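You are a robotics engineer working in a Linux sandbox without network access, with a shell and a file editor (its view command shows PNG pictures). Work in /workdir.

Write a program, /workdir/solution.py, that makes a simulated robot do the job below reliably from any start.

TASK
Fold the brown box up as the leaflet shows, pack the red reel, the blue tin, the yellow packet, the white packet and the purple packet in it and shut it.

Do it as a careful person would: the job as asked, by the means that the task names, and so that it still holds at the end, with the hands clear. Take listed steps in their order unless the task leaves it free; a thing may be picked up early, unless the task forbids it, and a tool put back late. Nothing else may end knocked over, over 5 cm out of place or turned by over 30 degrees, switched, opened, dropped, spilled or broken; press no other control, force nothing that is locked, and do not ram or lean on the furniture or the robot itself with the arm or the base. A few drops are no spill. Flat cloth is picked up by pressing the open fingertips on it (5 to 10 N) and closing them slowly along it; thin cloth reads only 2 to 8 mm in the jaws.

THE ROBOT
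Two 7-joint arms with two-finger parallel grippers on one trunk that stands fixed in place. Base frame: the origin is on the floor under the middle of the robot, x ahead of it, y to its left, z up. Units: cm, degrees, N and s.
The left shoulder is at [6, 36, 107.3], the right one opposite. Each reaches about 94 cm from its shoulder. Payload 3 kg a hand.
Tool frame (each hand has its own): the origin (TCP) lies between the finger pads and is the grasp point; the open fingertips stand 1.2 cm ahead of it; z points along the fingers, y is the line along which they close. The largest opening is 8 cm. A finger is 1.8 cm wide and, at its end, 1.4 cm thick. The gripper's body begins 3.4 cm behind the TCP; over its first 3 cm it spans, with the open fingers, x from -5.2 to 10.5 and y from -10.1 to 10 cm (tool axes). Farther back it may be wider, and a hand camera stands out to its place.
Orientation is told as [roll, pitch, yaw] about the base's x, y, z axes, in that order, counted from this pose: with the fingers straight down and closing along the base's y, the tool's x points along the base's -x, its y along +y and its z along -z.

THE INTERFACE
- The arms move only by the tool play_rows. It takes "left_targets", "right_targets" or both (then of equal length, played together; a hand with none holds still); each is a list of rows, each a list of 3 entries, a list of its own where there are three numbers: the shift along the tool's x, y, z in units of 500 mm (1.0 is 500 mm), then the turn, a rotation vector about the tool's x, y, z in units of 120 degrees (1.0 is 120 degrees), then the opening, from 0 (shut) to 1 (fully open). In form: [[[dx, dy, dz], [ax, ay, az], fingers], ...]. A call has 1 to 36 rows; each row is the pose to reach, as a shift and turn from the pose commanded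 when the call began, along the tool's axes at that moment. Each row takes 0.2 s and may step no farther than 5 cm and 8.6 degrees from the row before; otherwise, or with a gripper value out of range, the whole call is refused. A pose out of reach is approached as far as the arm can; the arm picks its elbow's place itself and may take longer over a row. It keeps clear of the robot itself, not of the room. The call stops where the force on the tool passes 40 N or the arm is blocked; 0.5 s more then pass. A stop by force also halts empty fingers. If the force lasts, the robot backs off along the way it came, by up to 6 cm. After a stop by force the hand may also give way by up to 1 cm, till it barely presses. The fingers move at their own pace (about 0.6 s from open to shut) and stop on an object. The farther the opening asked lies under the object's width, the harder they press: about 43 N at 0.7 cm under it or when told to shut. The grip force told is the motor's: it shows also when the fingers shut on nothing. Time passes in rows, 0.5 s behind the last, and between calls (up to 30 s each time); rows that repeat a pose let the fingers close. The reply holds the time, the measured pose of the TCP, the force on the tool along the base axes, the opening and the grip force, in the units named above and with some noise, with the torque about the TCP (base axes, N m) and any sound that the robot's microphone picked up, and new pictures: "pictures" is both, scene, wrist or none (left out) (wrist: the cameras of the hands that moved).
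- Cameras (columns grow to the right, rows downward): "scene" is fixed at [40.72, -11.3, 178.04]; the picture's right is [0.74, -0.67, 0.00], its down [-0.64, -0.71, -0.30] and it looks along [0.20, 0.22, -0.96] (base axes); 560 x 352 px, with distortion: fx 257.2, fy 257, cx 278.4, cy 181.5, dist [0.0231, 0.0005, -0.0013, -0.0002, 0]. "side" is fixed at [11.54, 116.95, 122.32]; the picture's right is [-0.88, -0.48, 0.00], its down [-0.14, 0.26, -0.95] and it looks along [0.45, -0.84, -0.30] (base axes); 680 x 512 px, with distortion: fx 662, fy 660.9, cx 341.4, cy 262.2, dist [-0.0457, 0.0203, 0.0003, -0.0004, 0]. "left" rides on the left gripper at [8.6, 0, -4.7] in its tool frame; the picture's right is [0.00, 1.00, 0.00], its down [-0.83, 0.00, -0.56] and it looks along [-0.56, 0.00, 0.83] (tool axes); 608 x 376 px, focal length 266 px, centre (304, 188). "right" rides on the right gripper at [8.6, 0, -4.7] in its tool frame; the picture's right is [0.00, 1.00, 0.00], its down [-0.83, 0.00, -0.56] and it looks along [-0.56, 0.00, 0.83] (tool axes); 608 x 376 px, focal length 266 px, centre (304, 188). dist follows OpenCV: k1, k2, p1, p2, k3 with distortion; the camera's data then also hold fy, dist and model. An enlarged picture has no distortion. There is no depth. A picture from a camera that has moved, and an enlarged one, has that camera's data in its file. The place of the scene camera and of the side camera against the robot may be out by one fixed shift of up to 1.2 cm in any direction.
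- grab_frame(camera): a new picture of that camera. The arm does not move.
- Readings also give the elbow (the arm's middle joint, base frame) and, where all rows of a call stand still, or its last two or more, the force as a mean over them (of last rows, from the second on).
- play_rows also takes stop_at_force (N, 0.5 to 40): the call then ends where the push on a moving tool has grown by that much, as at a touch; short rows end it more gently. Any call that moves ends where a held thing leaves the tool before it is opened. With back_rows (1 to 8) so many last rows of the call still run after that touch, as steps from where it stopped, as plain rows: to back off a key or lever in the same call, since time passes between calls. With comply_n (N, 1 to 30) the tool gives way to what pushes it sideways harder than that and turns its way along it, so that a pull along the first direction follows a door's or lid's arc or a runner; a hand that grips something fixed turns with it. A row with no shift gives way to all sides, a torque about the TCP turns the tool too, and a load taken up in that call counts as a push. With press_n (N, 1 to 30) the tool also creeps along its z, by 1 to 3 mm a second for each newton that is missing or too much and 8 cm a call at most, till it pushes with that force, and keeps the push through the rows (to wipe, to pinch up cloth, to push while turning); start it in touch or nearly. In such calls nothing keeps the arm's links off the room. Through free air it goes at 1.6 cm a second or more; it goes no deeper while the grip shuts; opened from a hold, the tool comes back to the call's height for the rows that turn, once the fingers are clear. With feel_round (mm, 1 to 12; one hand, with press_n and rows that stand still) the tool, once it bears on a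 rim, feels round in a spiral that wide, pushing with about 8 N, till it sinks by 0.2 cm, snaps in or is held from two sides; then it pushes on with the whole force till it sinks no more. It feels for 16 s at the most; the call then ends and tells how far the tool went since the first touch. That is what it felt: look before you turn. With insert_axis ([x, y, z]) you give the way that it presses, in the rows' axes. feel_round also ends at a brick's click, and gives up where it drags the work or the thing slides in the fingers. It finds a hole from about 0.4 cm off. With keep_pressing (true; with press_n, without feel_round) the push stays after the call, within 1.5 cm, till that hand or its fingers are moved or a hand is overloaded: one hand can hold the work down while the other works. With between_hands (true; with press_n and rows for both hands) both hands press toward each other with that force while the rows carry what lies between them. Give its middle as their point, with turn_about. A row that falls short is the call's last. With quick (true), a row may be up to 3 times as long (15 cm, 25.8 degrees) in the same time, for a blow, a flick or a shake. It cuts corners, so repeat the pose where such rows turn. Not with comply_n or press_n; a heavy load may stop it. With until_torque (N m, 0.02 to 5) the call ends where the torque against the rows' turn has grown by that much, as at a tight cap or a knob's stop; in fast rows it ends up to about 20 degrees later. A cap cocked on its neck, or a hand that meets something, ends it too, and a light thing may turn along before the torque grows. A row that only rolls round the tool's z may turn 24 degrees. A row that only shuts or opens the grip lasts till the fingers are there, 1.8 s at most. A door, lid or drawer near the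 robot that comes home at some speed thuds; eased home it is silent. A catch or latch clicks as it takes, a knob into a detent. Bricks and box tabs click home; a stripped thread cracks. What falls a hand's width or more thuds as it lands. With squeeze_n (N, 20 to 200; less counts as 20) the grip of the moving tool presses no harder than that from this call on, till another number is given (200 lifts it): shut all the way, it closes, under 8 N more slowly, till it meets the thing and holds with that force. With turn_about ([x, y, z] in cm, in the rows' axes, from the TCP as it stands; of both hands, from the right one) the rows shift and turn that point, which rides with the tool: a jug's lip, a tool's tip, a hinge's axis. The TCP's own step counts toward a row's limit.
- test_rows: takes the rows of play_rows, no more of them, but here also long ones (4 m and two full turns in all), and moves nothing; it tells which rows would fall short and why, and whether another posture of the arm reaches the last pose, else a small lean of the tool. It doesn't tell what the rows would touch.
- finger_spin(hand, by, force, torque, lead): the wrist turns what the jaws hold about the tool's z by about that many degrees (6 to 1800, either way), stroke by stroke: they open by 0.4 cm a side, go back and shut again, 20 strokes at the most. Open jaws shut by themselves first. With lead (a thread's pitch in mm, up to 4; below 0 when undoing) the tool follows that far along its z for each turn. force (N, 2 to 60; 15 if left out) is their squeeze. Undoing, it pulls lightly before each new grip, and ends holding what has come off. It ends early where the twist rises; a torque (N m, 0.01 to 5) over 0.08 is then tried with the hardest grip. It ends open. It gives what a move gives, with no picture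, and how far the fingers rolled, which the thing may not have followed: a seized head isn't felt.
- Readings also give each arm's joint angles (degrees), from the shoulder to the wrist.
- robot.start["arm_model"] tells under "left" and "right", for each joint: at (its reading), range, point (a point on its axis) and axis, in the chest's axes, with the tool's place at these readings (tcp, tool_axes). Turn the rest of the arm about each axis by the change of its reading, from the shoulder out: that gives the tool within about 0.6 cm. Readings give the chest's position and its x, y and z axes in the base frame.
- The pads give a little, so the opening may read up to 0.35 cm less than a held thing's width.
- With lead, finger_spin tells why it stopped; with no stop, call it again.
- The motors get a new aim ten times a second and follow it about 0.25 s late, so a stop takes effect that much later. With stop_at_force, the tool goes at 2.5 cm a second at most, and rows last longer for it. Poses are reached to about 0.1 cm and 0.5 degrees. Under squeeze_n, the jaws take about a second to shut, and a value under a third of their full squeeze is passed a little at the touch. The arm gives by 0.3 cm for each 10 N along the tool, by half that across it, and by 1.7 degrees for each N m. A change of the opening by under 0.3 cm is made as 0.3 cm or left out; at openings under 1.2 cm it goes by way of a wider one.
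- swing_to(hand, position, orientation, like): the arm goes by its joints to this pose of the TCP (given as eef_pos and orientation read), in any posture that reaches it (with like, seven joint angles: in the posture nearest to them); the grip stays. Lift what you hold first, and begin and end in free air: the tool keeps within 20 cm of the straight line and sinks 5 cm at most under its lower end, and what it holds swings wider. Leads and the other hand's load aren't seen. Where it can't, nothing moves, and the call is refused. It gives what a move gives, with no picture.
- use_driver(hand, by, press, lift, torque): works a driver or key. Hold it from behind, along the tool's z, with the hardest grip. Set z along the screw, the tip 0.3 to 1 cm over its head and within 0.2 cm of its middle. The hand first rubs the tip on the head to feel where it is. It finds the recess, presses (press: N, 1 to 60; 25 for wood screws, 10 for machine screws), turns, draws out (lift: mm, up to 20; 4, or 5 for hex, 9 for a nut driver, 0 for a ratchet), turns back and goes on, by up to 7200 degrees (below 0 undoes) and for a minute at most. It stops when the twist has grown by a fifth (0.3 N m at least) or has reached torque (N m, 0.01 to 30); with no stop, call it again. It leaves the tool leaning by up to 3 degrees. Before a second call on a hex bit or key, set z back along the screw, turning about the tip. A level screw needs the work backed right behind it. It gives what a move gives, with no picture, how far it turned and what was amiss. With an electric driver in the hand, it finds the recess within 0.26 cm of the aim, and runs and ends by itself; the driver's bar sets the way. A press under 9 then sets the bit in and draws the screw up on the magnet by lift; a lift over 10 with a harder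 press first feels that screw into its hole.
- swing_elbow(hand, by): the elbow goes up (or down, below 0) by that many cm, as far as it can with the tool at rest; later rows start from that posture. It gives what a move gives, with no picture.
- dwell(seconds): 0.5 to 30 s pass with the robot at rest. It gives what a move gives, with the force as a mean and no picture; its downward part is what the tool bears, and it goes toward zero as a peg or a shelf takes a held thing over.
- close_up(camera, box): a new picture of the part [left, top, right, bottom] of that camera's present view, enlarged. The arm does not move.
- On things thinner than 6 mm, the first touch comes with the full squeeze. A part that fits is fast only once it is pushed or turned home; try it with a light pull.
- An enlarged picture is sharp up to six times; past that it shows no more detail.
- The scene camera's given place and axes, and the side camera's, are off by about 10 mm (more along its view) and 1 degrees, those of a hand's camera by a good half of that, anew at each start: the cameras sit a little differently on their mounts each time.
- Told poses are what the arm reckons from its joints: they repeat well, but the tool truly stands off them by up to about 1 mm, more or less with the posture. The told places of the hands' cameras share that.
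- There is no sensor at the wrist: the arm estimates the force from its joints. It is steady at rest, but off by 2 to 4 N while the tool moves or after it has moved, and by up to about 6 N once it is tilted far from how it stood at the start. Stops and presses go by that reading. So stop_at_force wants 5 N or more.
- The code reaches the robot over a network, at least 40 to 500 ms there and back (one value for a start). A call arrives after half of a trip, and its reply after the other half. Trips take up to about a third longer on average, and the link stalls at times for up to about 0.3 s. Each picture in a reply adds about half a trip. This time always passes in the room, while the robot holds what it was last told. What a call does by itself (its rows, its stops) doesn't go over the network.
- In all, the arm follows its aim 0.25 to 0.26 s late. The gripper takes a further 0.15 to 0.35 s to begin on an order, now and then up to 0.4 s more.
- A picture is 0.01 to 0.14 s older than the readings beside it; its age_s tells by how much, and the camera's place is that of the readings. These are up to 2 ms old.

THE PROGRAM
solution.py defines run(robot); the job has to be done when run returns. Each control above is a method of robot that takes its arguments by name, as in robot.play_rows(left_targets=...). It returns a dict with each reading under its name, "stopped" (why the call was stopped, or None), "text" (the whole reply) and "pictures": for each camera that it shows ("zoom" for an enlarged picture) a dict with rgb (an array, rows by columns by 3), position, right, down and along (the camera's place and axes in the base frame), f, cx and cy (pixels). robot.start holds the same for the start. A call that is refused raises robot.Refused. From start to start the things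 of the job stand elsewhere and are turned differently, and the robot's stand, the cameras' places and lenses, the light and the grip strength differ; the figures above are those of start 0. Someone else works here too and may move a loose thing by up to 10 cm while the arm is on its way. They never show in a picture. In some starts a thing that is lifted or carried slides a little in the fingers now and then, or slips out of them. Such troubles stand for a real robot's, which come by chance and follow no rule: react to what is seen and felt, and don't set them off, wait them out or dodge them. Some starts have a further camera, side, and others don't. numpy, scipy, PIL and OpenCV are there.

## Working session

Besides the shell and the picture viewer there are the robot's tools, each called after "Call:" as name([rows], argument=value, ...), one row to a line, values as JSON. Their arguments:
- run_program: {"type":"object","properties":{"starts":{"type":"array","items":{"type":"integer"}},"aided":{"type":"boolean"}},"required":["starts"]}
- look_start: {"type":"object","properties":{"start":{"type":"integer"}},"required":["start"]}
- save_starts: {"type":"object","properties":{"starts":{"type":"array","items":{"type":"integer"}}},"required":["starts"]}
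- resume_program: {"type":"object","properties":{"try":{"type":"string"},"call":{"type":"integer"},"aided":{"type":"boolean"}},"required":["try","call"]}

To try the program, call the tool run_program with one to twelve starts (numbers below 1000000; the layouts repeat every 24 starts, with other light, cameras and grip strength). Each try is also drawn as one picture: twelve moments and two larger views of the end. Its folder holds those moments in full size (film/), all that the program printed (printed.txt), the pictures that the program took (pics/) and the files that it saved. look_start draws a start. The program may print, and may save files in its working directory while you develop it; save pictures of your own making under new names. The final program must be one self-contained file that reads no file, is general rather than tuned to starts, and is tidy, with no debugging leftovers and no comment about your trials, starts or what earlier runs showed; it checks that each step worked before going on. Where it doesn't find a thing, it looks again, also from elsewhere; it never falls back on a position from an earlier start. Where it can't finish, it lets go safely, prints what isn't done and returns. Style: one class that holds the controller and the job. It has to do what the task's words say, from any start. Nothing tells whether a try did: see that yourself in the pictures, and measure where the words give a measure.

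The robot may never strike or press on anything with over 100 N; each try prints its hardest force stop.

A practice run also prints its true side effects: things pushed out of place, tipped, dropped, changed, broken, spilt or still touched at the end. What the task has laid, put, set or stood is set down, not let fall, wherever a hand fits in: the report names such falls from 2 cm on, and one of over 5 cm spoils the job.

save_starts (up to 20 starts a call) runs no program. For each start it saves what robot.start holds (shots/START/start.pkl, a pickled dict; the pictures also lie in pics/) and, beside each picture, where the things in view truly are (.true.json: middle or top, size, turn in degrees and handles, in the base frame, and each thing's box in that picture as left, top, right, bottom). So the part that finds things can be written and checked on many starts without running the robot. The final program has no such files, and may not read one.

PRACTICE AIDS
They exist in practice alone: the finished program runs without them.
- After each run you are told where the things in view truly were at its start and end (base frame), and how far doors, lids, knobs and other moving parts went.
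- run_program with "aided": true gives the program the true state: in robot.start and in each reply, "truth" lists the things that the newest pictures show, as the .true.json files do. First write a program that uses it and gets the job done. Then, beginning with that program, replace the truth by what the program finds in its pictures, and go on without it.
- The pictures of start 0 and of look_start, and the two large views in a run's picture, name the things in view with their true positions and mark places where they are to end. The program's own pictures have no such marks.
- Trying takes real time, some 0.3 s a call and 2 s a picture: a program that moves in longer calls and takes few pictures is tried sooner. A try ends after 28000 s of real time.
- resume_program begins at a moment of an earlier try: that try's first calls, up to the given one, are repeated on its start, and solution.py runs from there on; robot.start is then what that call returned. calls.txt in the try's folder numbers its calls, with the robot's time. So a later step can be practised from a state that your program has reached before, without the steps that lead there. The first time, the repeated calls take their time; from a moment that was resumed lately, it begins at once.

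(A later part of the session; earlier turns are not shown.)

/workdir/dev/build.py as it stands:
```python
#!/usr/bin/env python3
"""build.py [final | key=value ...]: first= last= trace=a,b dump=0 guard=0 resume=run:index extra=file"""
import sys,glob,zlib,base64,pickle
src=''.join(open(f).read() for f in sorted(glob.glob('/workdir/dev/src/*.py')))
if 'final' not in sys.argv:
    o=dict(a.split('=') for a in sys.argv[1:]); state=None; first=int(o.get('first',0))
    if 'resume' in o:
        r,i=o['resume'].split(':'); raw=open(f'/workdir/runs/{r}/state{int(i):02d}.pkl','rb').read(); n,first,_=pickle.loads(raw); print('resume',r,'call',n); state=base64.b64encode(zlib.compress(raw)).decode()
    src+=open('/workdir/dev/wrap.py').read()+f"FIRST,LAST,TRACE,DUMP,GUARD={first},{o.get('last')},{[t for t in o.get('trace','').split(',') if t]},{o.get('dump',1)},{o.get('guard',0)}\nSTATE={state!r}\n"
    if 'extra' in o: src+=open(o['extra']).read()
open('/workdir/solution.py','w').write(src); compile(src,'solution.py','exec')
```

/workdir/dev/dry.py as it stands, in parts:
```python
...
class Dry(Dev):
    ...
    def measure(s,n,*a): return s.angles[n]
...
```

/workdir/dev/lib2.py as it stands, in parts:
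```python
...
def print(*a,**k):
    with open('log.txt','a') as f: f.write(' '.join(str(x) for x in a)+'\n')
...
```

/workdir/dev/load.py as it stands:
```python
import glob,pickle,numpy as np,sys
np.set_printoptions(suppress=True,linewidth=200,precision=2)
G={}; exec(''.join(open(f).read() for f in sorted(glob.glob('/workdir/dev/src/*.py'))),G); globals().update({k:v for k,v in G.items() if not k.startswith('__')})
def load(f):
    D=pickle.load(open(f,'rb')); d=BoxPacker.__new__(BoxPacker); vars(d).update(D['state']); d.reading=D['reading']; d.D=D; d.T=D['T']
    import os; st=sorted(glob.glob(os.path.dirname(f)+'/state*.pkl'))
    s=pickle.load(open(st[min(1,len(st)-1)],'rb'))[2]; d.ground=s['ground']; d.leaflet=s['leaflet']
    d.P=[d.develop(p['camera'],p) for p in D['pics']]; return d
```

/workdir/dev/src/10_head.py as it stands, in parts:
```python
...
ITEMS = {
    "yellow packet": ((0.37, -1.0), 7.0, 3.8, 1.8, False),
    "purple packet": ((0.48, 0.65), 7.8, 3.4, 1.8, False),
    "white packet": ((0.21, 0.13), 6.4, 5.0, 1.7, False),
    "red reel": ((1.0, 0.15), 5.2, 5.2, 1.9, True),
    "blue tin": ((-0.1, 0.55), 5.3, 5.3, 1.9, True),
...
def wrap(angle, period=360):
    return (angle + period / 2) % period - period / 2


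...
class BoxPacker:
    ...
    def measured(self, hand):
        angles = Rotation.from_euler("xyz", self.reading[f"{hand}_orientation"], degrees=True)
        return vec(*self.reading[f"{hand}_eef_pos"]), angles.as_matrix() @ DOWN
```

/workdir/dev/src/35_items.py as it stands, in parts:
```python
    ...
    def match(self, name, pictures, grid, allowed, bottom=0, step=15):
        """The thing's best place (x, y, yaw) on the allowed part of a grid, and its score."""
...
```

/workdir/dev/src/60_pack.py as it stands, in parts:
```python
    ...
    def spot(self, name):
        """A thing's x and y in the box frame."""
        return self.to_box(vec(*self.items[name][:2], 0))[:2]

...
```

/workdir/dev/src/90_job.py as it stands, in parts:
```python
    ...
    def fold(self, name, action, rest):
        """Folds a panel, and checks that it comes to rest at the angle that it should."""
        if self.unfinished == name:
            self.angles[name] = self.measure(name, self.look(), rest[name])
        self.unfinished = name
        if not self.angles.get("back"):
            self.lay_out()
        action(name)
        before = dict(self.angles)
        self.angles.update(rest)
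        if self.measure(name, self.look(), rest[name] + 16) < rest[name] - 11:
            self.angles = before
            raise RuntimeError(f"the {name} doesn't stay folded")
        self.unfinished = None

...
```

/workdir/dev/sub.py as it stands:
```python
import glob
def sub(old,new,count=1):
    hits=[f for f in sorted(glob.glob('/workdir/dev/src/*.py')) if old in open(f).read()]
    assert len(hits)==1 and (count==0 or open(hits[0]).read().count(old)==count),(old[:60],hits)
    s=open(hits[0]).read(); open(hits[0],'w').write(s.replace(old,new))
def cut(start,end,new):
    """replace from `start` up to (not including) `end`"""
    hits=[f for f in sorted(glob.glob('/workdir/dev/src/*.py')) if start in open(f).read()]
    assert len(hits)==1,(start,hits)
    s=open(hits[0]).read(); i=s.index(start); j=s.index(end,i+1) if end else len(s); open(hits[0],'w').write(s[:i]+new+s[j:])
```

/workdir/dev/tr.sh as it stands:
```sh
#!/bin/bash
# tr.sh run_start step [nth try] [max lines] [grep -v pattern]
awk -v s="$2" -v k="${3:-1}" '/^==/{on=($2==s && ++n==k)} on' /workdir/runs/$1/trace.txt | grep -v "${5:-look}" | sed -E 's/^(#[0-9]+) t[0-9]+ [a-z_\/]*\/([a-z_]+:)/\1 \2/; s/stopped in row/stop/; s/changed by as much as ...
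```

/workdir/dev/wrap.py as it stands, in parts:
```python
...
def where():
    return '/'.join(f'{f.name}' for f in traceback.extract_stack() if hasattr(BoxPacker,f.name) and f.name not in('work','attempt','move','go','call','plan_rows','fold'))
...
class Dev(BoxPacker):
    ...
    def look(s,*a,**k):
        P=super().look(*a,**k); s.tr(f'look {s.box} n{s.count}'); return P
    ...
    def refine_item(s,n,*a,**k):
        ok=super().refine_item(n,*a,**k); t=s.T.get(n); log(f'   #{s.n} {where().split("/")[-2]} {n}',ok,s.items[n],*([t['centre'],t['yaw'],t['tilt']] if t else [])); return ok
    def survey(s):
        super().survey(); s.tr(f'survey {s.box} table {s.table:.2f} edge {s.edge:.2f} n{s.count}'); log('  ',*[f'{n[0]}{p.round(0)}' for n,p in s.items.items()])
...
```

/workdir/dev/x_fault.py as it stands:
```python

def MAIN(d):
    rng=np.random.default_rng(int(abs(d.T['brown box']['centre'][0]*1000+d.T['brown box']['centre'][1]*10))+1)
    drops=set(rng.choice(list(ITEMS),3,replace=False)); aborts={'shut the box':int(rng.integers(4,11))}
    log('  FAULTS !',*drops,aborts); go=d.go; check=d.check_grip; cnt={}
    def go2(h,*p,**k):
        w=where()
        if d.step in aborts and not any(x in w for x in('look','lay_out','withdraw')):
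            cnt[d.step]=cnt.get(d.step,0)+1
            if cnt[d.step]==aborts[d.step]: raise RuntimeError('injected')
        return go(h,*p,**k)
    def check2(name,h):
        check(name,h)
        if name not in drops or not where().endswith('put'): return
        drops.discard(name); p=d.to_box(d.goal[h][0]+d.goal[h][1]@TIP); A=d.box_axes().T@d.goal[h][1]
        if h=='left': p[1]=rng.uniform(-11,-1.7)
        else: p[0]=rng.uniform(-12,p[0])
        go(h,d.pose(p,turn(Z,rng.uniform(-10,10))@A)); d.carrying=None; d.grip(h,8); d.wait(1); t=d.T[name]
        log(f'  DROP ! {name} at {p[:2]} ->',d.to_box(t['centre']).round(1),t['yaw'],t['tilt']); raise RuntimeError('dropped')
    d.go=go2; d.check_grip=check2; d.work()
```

```bash
cd /workdir && cat > /tmp/t2.py <<'E'
import sys; sys.path.insert(0,'/workdir/dev')
from load import *
from multiprocessing import Pool
def one(r):
    F=sorted(glob.glob(r+'/snap*.pkl')); S=[f for f in F[:8] if pickle.load(open(f,'rb'))['where']=='survey/snap']
    d=load(S[-1]); P=[p for f in S for p in load(f).P]; st=pickle.load(open(r+'/state01.pkl','rb'))[2]; vars(d).update(st); T=d.T
    grid=d.grid(); al=ndimage.binary_erosion(d.ground&~d.leaflet,iterations=4)&(grid[...,0]<d.edge+55); out=[]
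    for n in ITEMS:
        near=np.linalg.norm(grid-T[n]['centre'][:2],axis=2); a=d.match(n,P,grid,al&(near<2))[0]; b=d.match(n,P,grid,al&(near>7))
        out.append(f"{n[0]} {a:.2f}/{b[0]:.2f}")
    lows=[]
    for f in F:
        D=pickle.load(open(f,'rb'))
        if D['where'].endswith(('home_in/snap','slide/snap')) and r[-11:-8]!='077':
            e=load(f); c=e.P[0]; tcp=e.measured(c['camera'])[0]; n=min(e.items,key=lambda k:np.linalg.norm(e.items[k][:2]-tcp[:2])); x,y,_=e.T[n]['centre']
            g=e.grid(x-8,x+8,y-8,y+8,.1); lows.append((round(float(e.match(n,e.P,g,np.linalg.norm(g-(x,y),axis=2)<2,0,10)[0]),2),n[0]))
    e=load(F[-1]); e.angles.update(back=90,lid=90,flap=90)
    return r[14:],*out,min(lows,default=None),'flap',e.measure('flap',e.P,106)
for o in Pool(6).map(one,sorted(glob.glob('/workdir/runs/07[356]_start*'))): print(*o)
E
python3 /tmp/t2.py
```

```text
multiprocessing.pool.RemoteTraceback: 
"""
Traceback (most recent call last):
  File "/tmp/t2.py", line 6, in one
    d=load(S[-1]); P=[p for f in S for p in load(f).P]; st=pickle.load(open(r+'/state01.pkl','rb'))[2]; vars(d).update(st); T=d.T
           ~^^^^
IndexError: list index out of range
"""

The above exception was the direct cause of the following exception:

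Traceback (most recent call last):
  File "/tmp/t2.py", line 19, in <module>
    for o in Pool(6).map(one,sorted(glob.glob('/workdir/runs/07[356]_start*'))): print(*o)
             ~~~~~~~~~~~^^^^^^^^^^^^^^^^^^^^^^^^^^^^^^^^^^^^^^^^^^^^^^^^^^^^^^^
IndexError: list index out of range
```

```bash
cd /workdir && nproc; for n in $(seq 0 23); do echo $n; done | xargs -P 6 -I{} sh -c 'Q=1 GEO=1 python3 dev/dry.py 0 {} > /tmp/dry{}.txt 2>&1'; for n in $(seq 0 23); do echo "$(grep LAYOUT /tmp/dry$n.txt) $(tail -40 /tmp/dry$n.txt | grep -c 'The box is folded') slides $(grep -c '  slide' /tmp/dry$n.txt)"; done | paste - - - -; cat /tmp/dry*.txt | grep -v "! " | grep -i "near pack\|reach.*pack\|apart.*pack\|body.*pack\|Error\|Stopped" | sed -E 's/#[0-9]+//' | cut -c1-110 | sort | uniq -c | sort -rn | head -20
sed -i "s/pickle.load(open(f,'rb'))\['where'\]=='survey\/snap'/pickle.load(open(f,'rb'))['where'].split('\/')[-2]=='survey'/" /tmp/t2.py; python3 /tmp/t2.py 2>&1 | tail -20
```

```text
2
LAYOUT 0 47.5 0 slides 3	LAYOUT 1 53.4 0 slides 3	LAYOUT 2 47.1 0 slides 2	LAYOUT 3 44.9 0 slides 1
LAYOUT 4 44.9 0 slides 2	LAYOUT 5 46.4 0 slides 4	LAYOUT 6 46.6 0 slides 1	LAYOUT 7 46.0 0 slides 2
LAYOUT 8 46.6 0 slides 2	LAYOUT 9 53.0 0 slides 4	LAYOUT 10 44.8 0 slides 2	LAYOUT 11 46.2 0 slides 2
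LAYOUT 12 47.4 0 slides 1	LAYOUT 13 44.9 0 slides 4	LAYOUT 14 49.6 0 slides 3	LAYOUT 15 46.3 0 slides 0
LAYOUT 16 47.4 0 slides 2	LAYOUT 17 45.0 0 slides 2	LAYOUT 18 46.0 0 slides 3	LAYOUT 19 45.8 0 slides 2
LAYOUT 20 45.8 0 slides 2	LAYOUT 21 48.3 0 slides 3	LAYOUT 22 49.4 0 slides 3	LAYOUT 23 43.6 0 slides 4
     23   near pack the yellow packet put left palm near side 0.1
     23   near pack the yellow packet grip left palm near side 0.1
     23   near pack the white packet put right palm rim 0.1
     23   near pack the white packet put right palm inner 0.1
     23   near pack the white packet put right palm front 0.1
     23   near pack the white packet lift right finger rim -0.0
     23   near pack the white packet lift right finger inner -0.0
     23   near pack the white packet grip right palm rim 0.1
     23   near pack the white packet grip right palm inner 0.1
     23   near pack the white packet grip right palm front 0.1
     23   near pack the white packet grip right finger rim -0.0
     23   near pack the white packet grip right finger inner -0.0
     23   near pack the red reel put left palm far side 0.1
     23   near pack the red reel grip left palm far side 0.1
     23   near pack the purple packet put right palm far side 0.1
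     23   near pack the purple packet lift right finger far side 0.1
     23   near pack the purple packet grip right palm far side 0.1
     23   near pack the purple packet grip right finger far side 0.1
     23   near pack the blue tin put left palm near side 0.1
     23   near pack the blue tin lift left finger near side 0.2
073_start26 y 0.74/0.32 p 0.68/0.30 w 0.77/0.28 r 0.55/0.34 b 0.76/0.27 (0.59, 'r') flap 0
073_start28 y 0.49/0.30 p 0.69/0.25 w 0.74/0.28 r 0.55/0.35 b 0.76/0.27 (0.6, 'r') flap 72
073_start30 y 0.74/0.28 p 0.68/0.31 w 0.79/0.30 r 0.56/0.34 b 0.76/0.28 (0.62, 'r') flap 72
073_start31 y 0.42/0.30 p 0.70/0.24 w 0.78/0.31 r 0.55/0.34 b 0.67/0.27 (0.59, 'r') flap 72
073_start33 y 0.66/0.31 p 0.66/0.28 w 0.73/0.38 r 0.58/0.30 b 0.63/0.27 (0.56, 'p') flap 72
073_start34 y 0.73/0.31 p 0.64/0.31 w 0.77/0.27 r 0.56/0.34 b 0.74/0.26 (0.61, 'r') flap 76
075_start36 y 0.68/0.31 p 0.72/0.29 w 0.74/0.34 r 0.59/0.34 b 0.75/0.28 (0.61, 'r') flap 72
075_start37 y 0.71/0.27 p 0.67/0.30 w 0.75/0.28 r 0.58/0.35 b 0.71/0.28 (0.62, 'r') flap 72
075_start38 y 0.68/0.31 p 0.68/0.28 w 0.78/0.29 r 0.55/0.35 b 0.72/0.26 (0.62, 'r') flap 104
075_start39 y 0.69/0.30 p 0.64/0.28 w 0.74/0.33 r 0.60/0.35 b 0.76/0.29 (0.65, 'r') flap 72
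075_start40 y 0.68/0.29 p 0.61/0.28 w 0.78/0.27 r 0.58/0.34 b 0.75/0.27 (0.6, 'r') flap 76
075_start41 y 0.71/0.30 p 0.64/0.29 w 0.79/0.46 r 0.44/0.35 b 0.78/0.25 (0.57, 'r') flap 76
076_start42 y 0.71/0.30 p 0.66/0.30 w 0.77/0.40 r 0.51/0.35 b 0.73/0.25 (0.58, 'r') flap 76
076_start43 y 0.73/0.30 p 0.69/0.30 w 0.79/0.33 r 0.62/0.35 b 0.70/0.29 (0.58, 'p') flap 68
076_start44 y 0.76/0.30 p 0.67/0.31 w 0.77/0.29 r 0.55/0.35 b 0.74/0.27 (0.53, 'p') flap 72
076_start45 y 0.68/0.31 p 0.66/0.30 w 0.73/0.34 r 0.56/0.35 b 0.76/0.28 (0.62, 'r') flap 72
076_start46 y 0.75/0.28 p 0.69/0.31 w 0.77/0.30 r 0.61/0.35 b 0.72/0.30 (0.62, 'r') flap 76
076_start47 y 0.73/0.29 p 0.66/0.31 w 0.77/0.29 r 0.43/0.34 b 0.69/0.25 (0.6, 'r') flap 76
```

```bash
cd /workdir && python3 - <<'E'
import sys; sys.path.insert(0,'/workdir/dev')
from sub import *
sub('''        if self.measure(name, self.look(), rest[name] + 16) < rest[name] - 11:
''','''        pictures = self.look()
        if (self.measure(name, pictures, rest[name] + 16) < rest[name] - 11
                or name == "lid" and self.measure("flap", pictures, 106) < 45):
''')
s=open('dev/wrap.py').read()
s=s.replace("[t['centre'],t['yaw'],t['tilt']] if t else [])); return ok","[t['centre'],t['yaw'],t['tilt']] if t else []),*([f'score {s.score:.2f}',s.spot(n)] if 'inside' in where() else [])); return ok")
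s=s.replace("    def survey(s):","    def match(s,*a,**k):\n        r=super().match(*a,**k); s.score=r[0]; return r\n    def survey(s):")
open('dev/wrap.py','w').write(s)
E
python3 dev/build.py extra=dev/x_fault.py
```

```text
(no output)
```

Call:
run_program(starts=[60,61,62,63,64], aided=true)

```text
start 60: the program ran to its end; ended at 1669 s after 655 calls; force stops 0; side effects: white packet was let fall 3 cm into its place; picture: runs/078_start60/film.png
truly, at the start (base frame, cm): brown box middle [64.2, 13.2, 74.1], turned -165.0 degrees; red reel middle [84.5, 26.2, 74.9], turned 49.0 degrees; brown box inside top [64.3, 13.0, 74.3], turned -165.0 degrees; blue tin middle [78.5, 42.3, 74.9], turned 65.0 degrees; yellow packet middle [63.8, 41.1, 74.9], turned 60.0 degrees; white packet middle [75.9, -33.2, 74.8], turned 137.0 degrees; purple packet middle [67.2, -46.8, 74.9], turned -180.0 degrees; brown box right front ear middle [49.0, 20.8, 74.1], turned to -0.0 degrees (shut 90.0, open 0.0); brown box inner wall middle [59.8, 29.9, 74.1], turned to -0.0 degrees (shut 90.0, open 0.0); brown box wall top middle [60.5, 27.0, 74.1], turned to -0.0 degrees (shut 90.0, open 0.0); brown box front wall middle [61.3, 24.2, 74.1], turned to -0.0 degrees (shut 90.0, open 0.0); brown box lid flap middle [72.5, -18.2, 74.1], turned to 0.0 degrees (shut 90.0, open 0.0); brown box right side middle [51.8, 9.9, 74.1], turned to 0.0 degrees (shut 90.0, open 0.0); brown box right lid wing middle [58.6, -11.5, 74.1], turned to 0.0 degrees (shut 90.0, open 0.0); brown box lid middle [69.9, -8.2, 74.1], turned to 0.0 degrees (shut 90.0, open 0.0); brown box left front ear middle [73.7, 27.4, 74.1], turned to -0.0 degrees (shut 90.0, open 0.0)
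truly, at the end (base frame, cm): brown box middle [56.0, 2.3, 74.1], turned 180.0 degrees; red reel middle [60.2, -1.9, 75.2], turned 9.0 degrees; brown box inside top [56.0, 2.1, 74.3], turned 180.0 degrees; blue tin middle [51.8, -1.9, 75.2], turned 25.0 degrees; yellow packet middle [50.9, 5.2, 75.2], turned -90.0 degrees; white packet middle [60.9, 4.2, 75.1], turned -90.0 degrees; purple packet middle [56.6, 4.9, 75.2], turned -89.0 degrees; brown box wall top middle [56.0, 10.6, 79.5], turned to 89.9 degrees (shut 90.0, open 0.0); brown box front wall middle [56.0, 11.0, 76.8], turned to 89.5 degrees (shut 90.0, open 0.0); brown box lid flap middle [56.0, 9.8, 77.2], turned to 87.3 degrees (shut 90.0, open 0.0); brown box inner wall middle [56.0, 10.3, 76.8], turned to 89.4 degrees (shut 90.0, open 0.0); brown box left front ear middle [63.3, 10.6, 76.8], turned to 89.6 degrees (shut 90.0, open 0.0); brown box right front ear middle [48.8, 10.6, 76.8], turned to 89.6 degrees (shut 90.0, open 0.0); brown box lid middle [56.0, 1.6, 79.4], turned to 92.4 degrees (shut 90.0, open 0.0); brown box left lid wing middle [65.5, 1.9, 77.4], turned to 96.7 degrees (shut 90.0, open 0.0); brown box left side middle [66.2, 2.3, 76.8], turned to 89.7 degrees (shut 90.0, open 0.0)
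truly, parts that move: brown box right front ear turns from 90 (shut) to 0 (open) degrees: -0 at the start, -26.6 to 142.3 on the way, 89.6 at the end; brown box inner wall turns from 90 (shut) to 0 (open) degrees: -0 at the start, -0 to 109.5 on the way, 89.4 at the end; brown box wall top turns from 90 (shut) to 0 (open) degrees: -0 at the start, -0 to 98 on the way, 89.9 at the end; brown box front wall turns from 90 (shut) to 0 (open) degrees: -0 at the start, -0.6 to 90.5 on the way, 89.5 at the end; brown box lid flap turns from 90 (shut) to 0 (open) degrees: 0 at the start, 0 to 136.3 on the way, 87.3 at the end; brown box right side turns from 90 (shut) to 0 (open) degrees: 0 at the start, 0 to 145.8 on the way, 90.5 at the end; brown box right lid wing turns from 90 (shut) to 0 (open) degrees: 0 at the start, 0 to 162.7 on the way, 96 at the end; brown box lid turns from 90 (shut) to 0 (open) degrees: 0 at the start, -1.8 to 92.4 on the way, 92.4 at the end
The box is folded, packed and shut.

start 61: the program ran to its end; ended at 92 s after 60 calls; force stops 0; side effects: none; picture: runs/078_start61/film.png
truly, at the start (base frame, cm): brown box middle [67.5, -7.8, 74.1], turned 161.0 degrees; red reel middle [56.0, 31.1, 74.9], turned -145.0 degrees; brown box inside top [67.4, -7.9, 74.3], turned 161.0 degrees; blue tin middle [65.7, 26.3, 74.9], turned -126.0 degrees; yellow packet middle [82.6, 18.7, 74.9], turned -12.0 degrees; white packet middle [70.5, -48.4, 74.8], turned -119.0 degrees; purple packet middle [93.1, -41.9, 74.9], turned 47.0 degrees; brown box right lid wing middle [49.1, -25.3, 74.1], turned to 0.0 degrees (shut 90.0, open 0.0); brown box right back ear middle [51.7, -14.3, 74.1], turned to 0.0 degrees (shut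 90.0, open 0.0); brown box back wall middle [63.8, -18.5, 74.1], turned to -0.0 degrees (shut 90.0, open 0.0); brown box lid middle [60.4, -28.7, 74.1], turned to 0.0 degrees (shut 90.0, open 0.0); brown box right side middle [55.3, -3.6, 74.1], turned to 0.0 degrees (shut 90.0, open 0.0); brown box lid flap middle [57.0, -38.5, 74.1], turned to 0.0 degrees (shut 90.0, open 0.0); brown box right front ear middle [59.0, 7.0, 74.1], turned to -0.0 degrees (shut 90.0, open 0.0); brown box left lid wing middle [71.4, -32.8, 74.1], turned to 0.0 degrees (shut 90.0, open 0.0); brown box left back ear middle [76.0, -22.5, 74.1], turned to 0.0 degrees (shut 90.0, open 0.0)
truly, at the end (base frame, cm): brown box middle [67.5, -7.8, 74.2], turned 161.0 degrees; red reel middle [56.0, 31.1, 74.9], turned -145.0 degrees; brown box inside top [67.4, -7.9, 74.3], turned 161.0 degrees; blue tin middle [65.7, 26.3, 74.9], turned -126.0 degrees; yellow packet middle [82.6, 18.7, 74.9], turned -12.0 degrees; white packet middle [70.5, -48.4, 74.8], turned -119.0 degrees; purple packet middle [93.1, -41.9, 74.9], turned 47.0 degrees; brown box front wall middle [71.1, 3.0, 74.2], turned to 0.0 degrees (shut 90.0, open 0.0); brown box wall top middle [72.1, 5.8, 74.2], turned to -0.0 degrees (shut 90.0, open 0.0); brown box inner wall middle [73.0, 8.6, 74.2], turned to -0.0 degrees (shut 90.0, open 0.0); brown box lid middle [60.4, -28.7, 74.1], turned to 0.0 degrees (shut 90.0, open 0.0); brown box left front ear middle [83.2, -1.2, 74.2], turned to 0.0 degrees (shut 90.0, open 0.0); brown box left lid wing middle [71.4, -32.8, 74.2], turned to 0.0 degrees (shut 90.0, open 0.0); brown box right front ear middle [59.0, 7.0, 74.2], turned to 0.0 degrees (shut 90.0, open 0.0); brown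 box left side middle [79.6, -11.9, 74.2], turned to 0.0 degrees (shut 90.0, open 0.0); brown box right side middle [55.4, -3.6, 74.2], turned to 0.0 degrees (shut 90.0, open 0.0)
truly, parts that move: brown box right lid wing turns from 90 (shut) to 0 (open) degrees: 0 at the start, 0 to 0 on the way, 0 at the end; brown box right back ear turns from 90 (shut) to 0 (open) degrees: 0 at the start, 0 to 0 on the way, 0 at the end; brown box back wall turns from 90 (shut) to 0 (open) degrees: -0 at the start, -0 to -0 on the way, -0 at the end; brown box lid turns from 90 (shut) to 0 (open) degrees: 0 at the start, 0 to 0 on the way, 0 at the end; brown box right side turns from 90 (shut) to 0 (open) degrees: 0 at the start, 0 to 0 on the way, 0 at the end; brown box lid flap turns from 90 (shut) to 0 (open) degrees: 0 at the start, 0 to 0 on the way, 0 at the end; brown box right front ear turns from 90 (shut) to 0 (open) degrees: -0 at the start, -0 to -0 on the way, 0 at the end; brown box left lid wing turns from 90 (shut) to 0 (open) degrees: 0 at the start, 0 to 0 on the way, 0 at the end
Stopped, as it found no way there; nothing moved. Not done: lay the blank out, fold the far side, fold the near side, fold the far front ear, fold the near front ear, fold the far back ear, fold the near back ear, fold the front, fold the far wing, fold the near wing, fold the flap, fold the back, pack the red reel, pack the blue tin, pack the yellow packet, pack the purple packet, pack the white packet, check the packing, shut the box, push the box onto the table.

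start 62: the program ran to its end; ended at 127 s after 72 calls; force stops 0; side effects: none; picture: runs/078_start62/film.png
truly, at the start (base frame, cm): brown box middle [69.7, -9.3, 74.1], turned 173.0 degrees; red reel middle [65.3, 31.1, 74.9], turned 42.0 degrees; brown box inside top [69.7, -9.5, 74.3], turned 173.0 degrees; blue tin middle [82.3, 15.8, 74.9], turned -44.0 degrees; yellow packet middle [60.5, 15.8, 74.9], turned -123.0 degrees; white packet middle [86.6, -49.7, 74.8], turned 76.0 degrees; purple packet middle [66.8, -52.9, 74.9], turned -62.0 degrees; brown box right front ear middle [58.4, 3.4, 74.1], turned to -0.0 degrees (shut 90.0, open 0.0); brown box inner wall middle [71.8, 7.8, 74.1], turned to -0.0 degrees (shut 90.0, open 0.0); brown box right lid wing middle [55.3, -30.2, 74.1], turned to 0.0 degrees (shut 90.0, open 0.0); brown box right back ear middle [55.6, -19.0, 74.1], turned to 0.0 degrees (shut 90.0, open 0.0); brown box wall top middle [71.4, 4.9, 74.1], turned to -0.0 degrees (shut 90.0, open 0.0); brown box front wall middle [71.1, 1.9, 74.1], turned to -0.0 degrees (shut 90.0, open 0.0); brown box right side middle [57.0, -7.8, 74.1], turned to 0.0 degrees (shut 90.0, open 0.0); brown box lid middle [67.0, -31.3, 74.1], turned to 0.0 degrees (shut 90.0, open 0.0); brown box back wall middle [68.3, -20.6, 74.1], turned to -0.0 degrees (shut 90.0, open 0.0)
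truly, at the end (base frame, cm): brown box middle [69.7, -9.3, 74.2], turned 173.0 degrees; red reel middle [65.3, 31.1, 74.9], turned 42.0 degrees; brown box inside top [69.7, -9.5, 74.3], turned 173.0 degrees; blue tin middle [82.3, 15.8, 74.9], turned -44.0 degrees; yellow packet middle [74.8, 28.4, 74.9], turned -123.0 degrees; white packet middle [86.6, -49.7, 74.8], turned 76.0 degrees; purple packet middle [66.8, -52.9, 74.9], turned -62.0 degrees; brown box front wall middle [71.1, 1.9, 74.2], turned to 0.0 degrees (shut 90.0, open 0.0); brown box wall top middle [71.5, 4.9, 74.2], turned to -0.0 degrees (shut 90.0, open 0.0); brown box lid middle [67.1, -31.3, 74.1], turned to 0.0 degrees (shut 90.0, open 0.0); brown box inner wall middle [71.8, 7.8, 74.2], turned to -0.0 degrees (shut 90.0, open 0.0); brown box left lid wing middle [78.7, -33.0, 74.2], turned to 0.0 degrees (shut 90.0, open 0.0); brown box lid flap middle [65.8, -41.6, 74.1], turned to 0.0 degrees (shut 90.0, open 0.0); brown box left front ear middle [83.8, 0.3, 74.2], turned to 0.0 degrees (shut 90.0, open 0.0); brown box back wall middle [68.4, -20.6, 74.1], turned to -0.0 degrees (shut 90.0, open 0.0); brown box right front ear middle [58.4, 3.4, 74.2], turned to 0.0 degrees (shut 90.0, open 0.0)
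truly, parts that move: brown box right front ear turns from 90 (shut) to 0 (open) degrees: -0 at the start, -0 to -0 on the way, 0 at the end; brown box inner wall turns from 90 (shut) to 0 (open) degrees: -0 at the start, -0 to -0 on the way, -0 at the end; brown box right lid wing turns from 90 (shut) to 0 (open) degrees: 0 at the start, 0 to 0 on the way, 0 at the end; brown box right back ear turns from 90 (shut) to 0 (open) degrees: 0 at the start, 0 to 0 on the way, 0 at the end; brown box wall top turns from 90 (shut) to 0 (open) degrees: -0 at the start, -0 to -0 on the way, -0 at the end; brown box front wall turns from 90 (shut) to 0 (open) degrees: -0 at the start, -0 to -0 on the way, 0 at the end; brown box right side turns from 90 (shut) to 0 (open) degrees: 0 at the start, 0 to 0 on the way, 0 at the end; brown box lid turns from 90 (shut) to 0 (open) degrees: 0 at the start, 0 to 0 on the way, 0 at the end
Stopped, as it found no way there; nothing moved. Not done: lay the blank out, fold the far side, fold the near side, fold the far front ear, fold the near front ear, fold the far back ear, fold the near back ear, fold the front, fold the far wing, fold the near wing, fold the flap, fold the back, pack the red reel, pack the blue tin, pack the yellow packet, pack the purple packet, pack the white packet, check the packing, shut the box, push the box onto the table.

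start 63: the program ran to its end; ended at 1658 s after 687 calls; force stops 1, the hardest at 59 N; side effects: parcel elastic was dropped, not set down; purple packet was let fall 5 cm into its place; picture: runs/078_start63/film.png
truly, at the start (base frame, cm): brown box middle [65.9, -1.0, 74.1], turned 148.0 degrees; red reel middle [68.4, 27.3, 74.9], turned -121.0 degrees; brown box inside top [65.8, -1.1, 74.3], turned 148.0 degrees; blue tin middle [79.3, 25.2, 74.9], turned -71.0 degrees; yellow packet middle [78.8, 35.7, 74.9], turned 6.0 degrees; white packet middle [62.6, -49.9, 74.8], turned -152.0 degrees; purple packet middle [60.8, -41.3, 74.9], turned 161.0 degrees; brown box lid middle [54.1, -19.7, 74.1], turned to 0.0 degrees (shut 90.0, open 0.0); brown box right lid wing middle [44.0, -13.7, 74.1], turned to 0.0 degrees (shut 90.0, open 0.0); brown box lid flap middle [48.6, -28.5, 74.1], turned to 0.0 degrees (shut 90.0, open 0.0); brown box back wall middle [59.9, -10.6, 74.1], turned to -0.0 degrees (shut 90.0, open 0.0); brown box right back ear middle [49.1, -3.7, 74.1], turned to 0.0 degrees (shut 90.0, open 0.0); brown box left lid wing middle [63.9, -26.3, 74.1], turned to 0.0 degrees (shut 90.0, open 0.0); brown box left back ear middle [70.7, -17.3, 74.1], turned to 0.0 degrees (shut 90.0, open 0.0); brown box right side middle [55.1, 5.8, 74.1], turned to 0.0 degrees (shut 90.0, open 0.0); brown box left side middle [76.8, -7.8, 74.1], turned to 0.0 degrees (shut 90.0, open 0.0)
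truly, at the end (base frame, cm): brown box middle [50.6, 2.1, 74.1], turned 178.0 degrees; red reel middle [54.7, -2.4, 75.2], turned -154.0 degrees; brown box inside top [50.6, 1.9, 74.3], turned 178.0 degrees; blue tin middle [46.2, -2.1, 75.2], turned -116.0 degrees; yellow packet middle [45.5, 4.9, 75.2], turned -92.0 degrees; white packet middle [62.6, 3.2, 76.5], turned -88.0 degrees; purple packet middle [56.0, 4.8, 75.2], turned 88.0 degrees; brown box lid flap middle [50.0, -22.6, 89.4], turned to 78.6 degrees (shut 90.0, open 0.0)
truly, parts that move: brown box lid turns from 90 (shut) to 0 (open) degrees: 0 at the start, -1.7 to 11.8 on the way, -0.4 at the end; brown box right lid wing turns from 90 (shut) to 0 (open) degrees: 0 at the start, 0 to 160.6 on the way, 94.7 at the end; brown box lid flap turns from 90 (shut) to 0 (open) degrees: 0 at the start, 0 to 134.7 on the way, 78.6 at the end; brown box back wall turns from 90 (shut) to 0 (open) degrees: -0 at the start, -0 to 90.6 on the way, 38.3 at the end; brown box right back ear turns from 90 (shut) to 0 (open) degrees: 0 at the start, -24.7 to 160.5 on the way, 94.3 at the end; brown box left lid wing turns from 90 (shut) to 0 (open) degrees: 0 at the start, 0 to 164 on the way, 97.1 at the end; brown box left back ear turns from 90 (shut) to 0 (open) degrees: 0 at the start, -22.3 to 162.1 on the way, 95.3 at the end; brown box right side turns from 90 (shut) to 0 (open) degrees: 0 at the start, 0 to 145.1 on the way, 89.3 at the end
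Stopped, as it found no way there; nothing moved. Not done: pack the white packet, check the packing, shut the box, push the box onto the table.

start 64: the program ran to its end; ended at 1272 s after 521 calls; force stops 1, the hardest at 46 N; side effects: none; picture: runs/078_start64/film.png
truly, at the start (base frame, cm): brown box middle [61.7, -1.4, 74.1], turned -164.0 degrees; red reel middle [83.6, 20.0, 74.9], turned 142.0 degrees; brown box inside top [61.7, -1.6, 74.3], turned -164.0 degrees; blue tin middle [71.3, 31.4, 74.9], turned 9.0 degrees; yellow packet middle [60.1, 27.9, 74.9], turned -92.0 degrees; white packet middle [65.0, -42.5, 74.8], turned 35.0 degrees; purple packet middle [50.3, -33.6, 74.9], turned -146.0 degrees; brown box right lid wing middle [56.4, -26.2, 74.1], turned to 0.0 degrees (shut 90.0, open 0.0); brown box lid middle [67.6, -22.7, 74.1], turned to 0.0 degrees (shut 90.0, open 0.0); brown box lid flap middle [70.4, -32.7, 74.1], turned to 0.0 degrees (shut 90.0, open 0.0); brown box right back ear middle [52.4, -15.7, 74.1], turned to 0.0 degrees (shut 90.0, open 0.0); brown box back wall middle [64.7, -12.3, 74.1], turned to -0.0 degrees (shut 90.0, open 0.0); brown box left lid wing middle [79.1, -19.9, 74.1], turned to 0.0 degrees (shut 90.0, open 0.0); brown box inner wall middle [57.0, 15.2, 74.1], turned to -0.0 degrees (shut 90.0, open 0.0); brown box left back ear middle [77.0, -8.8, 74.1], turned to 0.0 degrees (shut 90.0, open 0.0); brown box wall top middle [57.8, 12.4, 74.1], turned to -0.0 degrees (shut 90.0, open 0.0)
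truly, at the end (base frame, cm): brown box middle [50.0, 1.8, 74.1], turned -179.0 degrees; red reel middle [53.1, 7.2, 76.9], turned -179.0 degrees; brown box inside top [50.0, 1.6, 74.3], turned -179.0 degrees; blue tin middle [71.3, 31.4, 74.9], turned 9.0 degrees; yellow packet middle [60.1, 27.9, 74.9], turned -92.0 degrees; white packet middle [65.0, -42.5, 74.8], turned 35.0 degrees; purple packet middle [54.0, -46.8, 74.9], turned -147.0 degrees; brown box lid flap middle [50.5, -23.2, 89.2], turned to 78.1 degrees (shut 90.0, open 0.0)
truly, parts that move: brown box right lid wing turns from 90 (shut) to 0 (open) degrees: 0 at the start, 0 to 160.1 on the way, 94.7 at the end; brown box lid turns from 90 (shut) to 0 (open) degrees: 0 at the start, -1.6 to 11.8 on the way, -0.6 at the end; brown box lid flap turns from 90 (shut) to 0 (open) degrees: 0 at the start, 0 to 133.8 on the way, 78.1 at the end; brown box right back ear turns from 90 (shut) to 0 (open) degrees: 0 at the start, -24.8 to 162.4 on the way, 95.4 at the end; brown box back wall turns from 90 (shut) to 0 (open) degrees: -0 at the start, -0 to 90.6 on the way, 37.7 at the end; brown box left lid wing turns from 90 (shut) to 0 (open) degrees: 0 at the start, 0 to 162.8 on the way, 96.6 at the end; brown box inner wall turns from 90 (shut) to 0 (open) degrees: -0 at the start, -0 to 106.9 on the way, 87.7 at the end; brown box left back ear turns from 90 (shut) to 0 (open) degrees: 0 at the start, -24.6 to 160.5 on the way, 94.5 at the end
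Stopped, as the red reel is nowhere to be seen. Not done: pack the red reel, pack the blue tin, pack the yellow packet, pack the purple packet, pack the white packet, check the packing, shut the box, push the box onto the table.
```

```bash
cd /workdir && head -24 runs/078_start61/log.txt | cut -c1-220; W=230 dev/tr.sh 078_start61 1 1 12; cat runs/078_start61/swings.txt | head; echo; W=230 dev/tr.sh 078_start62 1 1 40 | tail -9;  cat runs/078_start62/swings.txt | tail -8
```

```text
  FAULTS ! white packet red reel blue tin {'shut the box': 4}
== 0 find the blank and the things (call 0, t 0)
   #9 ! survey/survey/feel_table: stopped in row 8 (right hand): changed by as much as was asked
  #22 t34 survey [ 67.53  -7.74 161.17] table 74.03 edge 46.23 n[1883] [67.5, -7.8, 74.2] 161.0 0 
   w[ 70. -48.  60.] y[ 82.  19. 165.] b[66. 26.  0.] p[ 93. -42.  45.] r[56. 31.  0.]
== 1 lay the blank out (call 22, t 34)
   #23 ! clear_table/lay_out/drag/travel: left hand out of reach: row 17 (row 17: joint 1 at its end (1 is at the shoulder); short by 0.3 cm and 1.0 degrees)
  #23 WITHDRAW it found no way there; nothing moved ['travel', 'swing', 'call', 'call', 'call', '_answer']
  #23 t45  [67.5, -7.8, 74.2] 161.0 0 
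== 1 lay the blank out (call 27, t 51)
   #28 ! clear_table/lay_out/drag/travel: left hand out of reach: row 3 (row 3: joint 1 at its end (1 is at the shoulder); short by 0.6 cm and 2.0 degrees)
  #28 WITHDRAW it found no way there; nothing moved ['travel', 'swing', 'call', 'call', 'call', '_answer']
  #28 t53  [67.5, -7.8, 74.2] 161.0 0 
== 1 lay the blank out (call 32, t 59)
   #33 ! clear_table/lay_out/drag/travel: left hand out of reach: row 3 (row 3: joint 1 at its end (1 is at the shoulder); short by 0.5 cm and 1.0 degrees)
  #33 WITHDRAW it found no way there; nothing moved ['travel', 'swing', 'call', 'call', 'call', '_answer']
  #33 t61  [67.5, -7.8, 74.2] 161.0 0 
== 1 lay the blank out (call 37, t 67)
   #38 ! clear_table/lay_out/drag/travel: left hand out of reach: row 3 (row 3: joint 1 at its end (1 is at the shoulder); short by 0.5 cm and 1.0 degrees)
  #38 WITHDRAW it found no way there; nothing moved ['travel', 'swing', 'call', 'call', 'call', '_answer']
  #38 t68  [67.5, -7.8, 74.2] 161.0 0 
== 1 lay the blank out (call 42, t 74)
   #43 ! clear_table/lay_out/drag/travel: left hand out of reach: row 3 (row 3: joint 1 at its end (1 is at the shoulder); short by 0.4 cm and 1.0 degrees)
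  #43 WITHDRAW it found no way there; nothing moved ['travel', 'swing', 'call', 'call', 'call', '_answer']
== 1 lay the blank out
#23 travel:324 L(-0.7,-7.3,11.1) F1,1,-1 w0.0 e91 q[164, -91, -90, 73, -85, 84, -45] R(-3.7,22.1,10.9) F-2,0,2 w0.0 e51 q[119, -56, -110, 118, -60, 53, -36]  ! left hand out of reach: row 17 (row 17: joint 1 at its end (1 is at th
#24 grip:1398 L(-0.6,-7.4,11.0) F1,1,-1 w3.0 e91 
#25 lift:1399 L(-0.6,-7.4,11.0) F0,1,-1 w3.0 e91 
#26 grip:1398 R(-3.7,22.1,10.9) F-3,0,2 w3.0 e51 
#27 lift:1399 R(-3.7,22.1,10.9) F-2,0,2 w3.0 e51 
4.1 sink 0.0 #2 l survey/survey/park/spread_elbow [-11. -10. -16. 137.] [ 47. -29. -71. 135.]
4.0 sink -0.0 #3 r survey/survey/park/spread_elbow [-10. -10. -18. 137.] [ 47. -29. -71. 135.]
62.1 sink -0.0 #8 r survey/feel_table/travel/spread_elbow [ 162.  -61. -124.   89.] [-8. 51. 40. 90.]
83.6 sink -0.0 #24 l clear_table/lay_out/drag/travel [164. -91. -90.  73.] [ 2. 56. 37. 76.]
84.1 sink -0.0 #29 l clear_table/lay_out/drag/travel [164. -92. -89.  73.] [ 2. 56. 37. 76.]
83.6 sink 0.0 #34 l clear_table/lay_out/drag/travel [164. -91. -90.  73.] [ 2. 56. 37. 76.]
83.8 sink -0.0 #39 l clear_table/lay_out/drag/travel [164. -91. -90.  73.] [ 2. 56. 37. 76.]
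84.2 sink -0.0 #44 l clear_table/lay_out/drag/travel [164. -92. -89.  73.] [ 2. 56. 37. 76.]
83.8 sink 0.0 #49 l clear_table/lay_out/drag/travel [164. -91. -91.  73.] [ 2. 56. 37. 76.]

#31 slide:953 L(5.4,-31.3,1.9) F2,2,7 w0.0 e42 
#32 slide:953 L(-1.4,-38.1,1.9) F3,-1,6 w0.0 e45 
#33 slide:953 L(-1.4,-38.1,1.9) F3,0,5 w0.0 e45 
#34 lift:954 L(-1.3,-38.1,8.7) F-1,2,-2 w0.0 e44 
#36 travel:324 L(-1.0,-9.0,10.8) F-1,2,0 w0.0 e91 q[164, -92, -90, 72, -87, 83, -34] R(-1.2,23.6,11.6) F0,2,1 w1.0 e51 q[-58, 58, 68, 108, -56, 57, -45]  ! left hand out of reach: row 17 (row 17: joint 1 at its end (1 is at th
#37 grip:1398 L(-1.0,-9.0,10.8) F-1,2,0 w3.0 e91 
#38 lift:1399 L(-1.0,-9.0,10.8) F-1,2,0 w3.0 e91 
#39 grip:1398 R(-1.2,23.6,11.6) F0,2,1 w3.4 e51 
#40 lift:1399 R(-1.2,23.6,11.6) F0,2,1 w3.4 e51 
12.1 sink 11.8 #25 r lay_out/stow/park/spread_elbow [ 47. -30. -71. 135.] [-133.   29.  109.  135.]
0.0 sink 0.0 #27 l slide/home_in/travel/spread_elbow [ 149.  -40. -129.  120.] [ 149.  -40. -129.  120.]
85.3 sink 0.0 #37 l clear_table/lay_out/drag/travel [164. -92. -90.  72.] [ 4. 57. 36. 73.]
85.3 sink 0.0 #42 l clear_table/lay_out/drag/travel [164. -92. -90.  72.] [ 4. 57. 36. 73.]
85.4 sink 0.0 #47 l clear_table/lay_out/drag/travel [164. -92. -90.  72.] [ 4. 57. 36. 73.]
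85.9 sink -0.0 #52 l clear_table/lay_out/drag/travel [164. -93. -89.  72.] [ 4. 57. 36. 73.]
85.7 sink -0.0 #57 l clear_table/lay_out/drag/travel [163. -93. -89.  73.] [ 4. 57. 36. 73.]
85.9 sink -0.0 #62 l clear_table/lay_out/drag/travel [164. -93. -89.  72.] [ 4. 57. 36. 73.]
```

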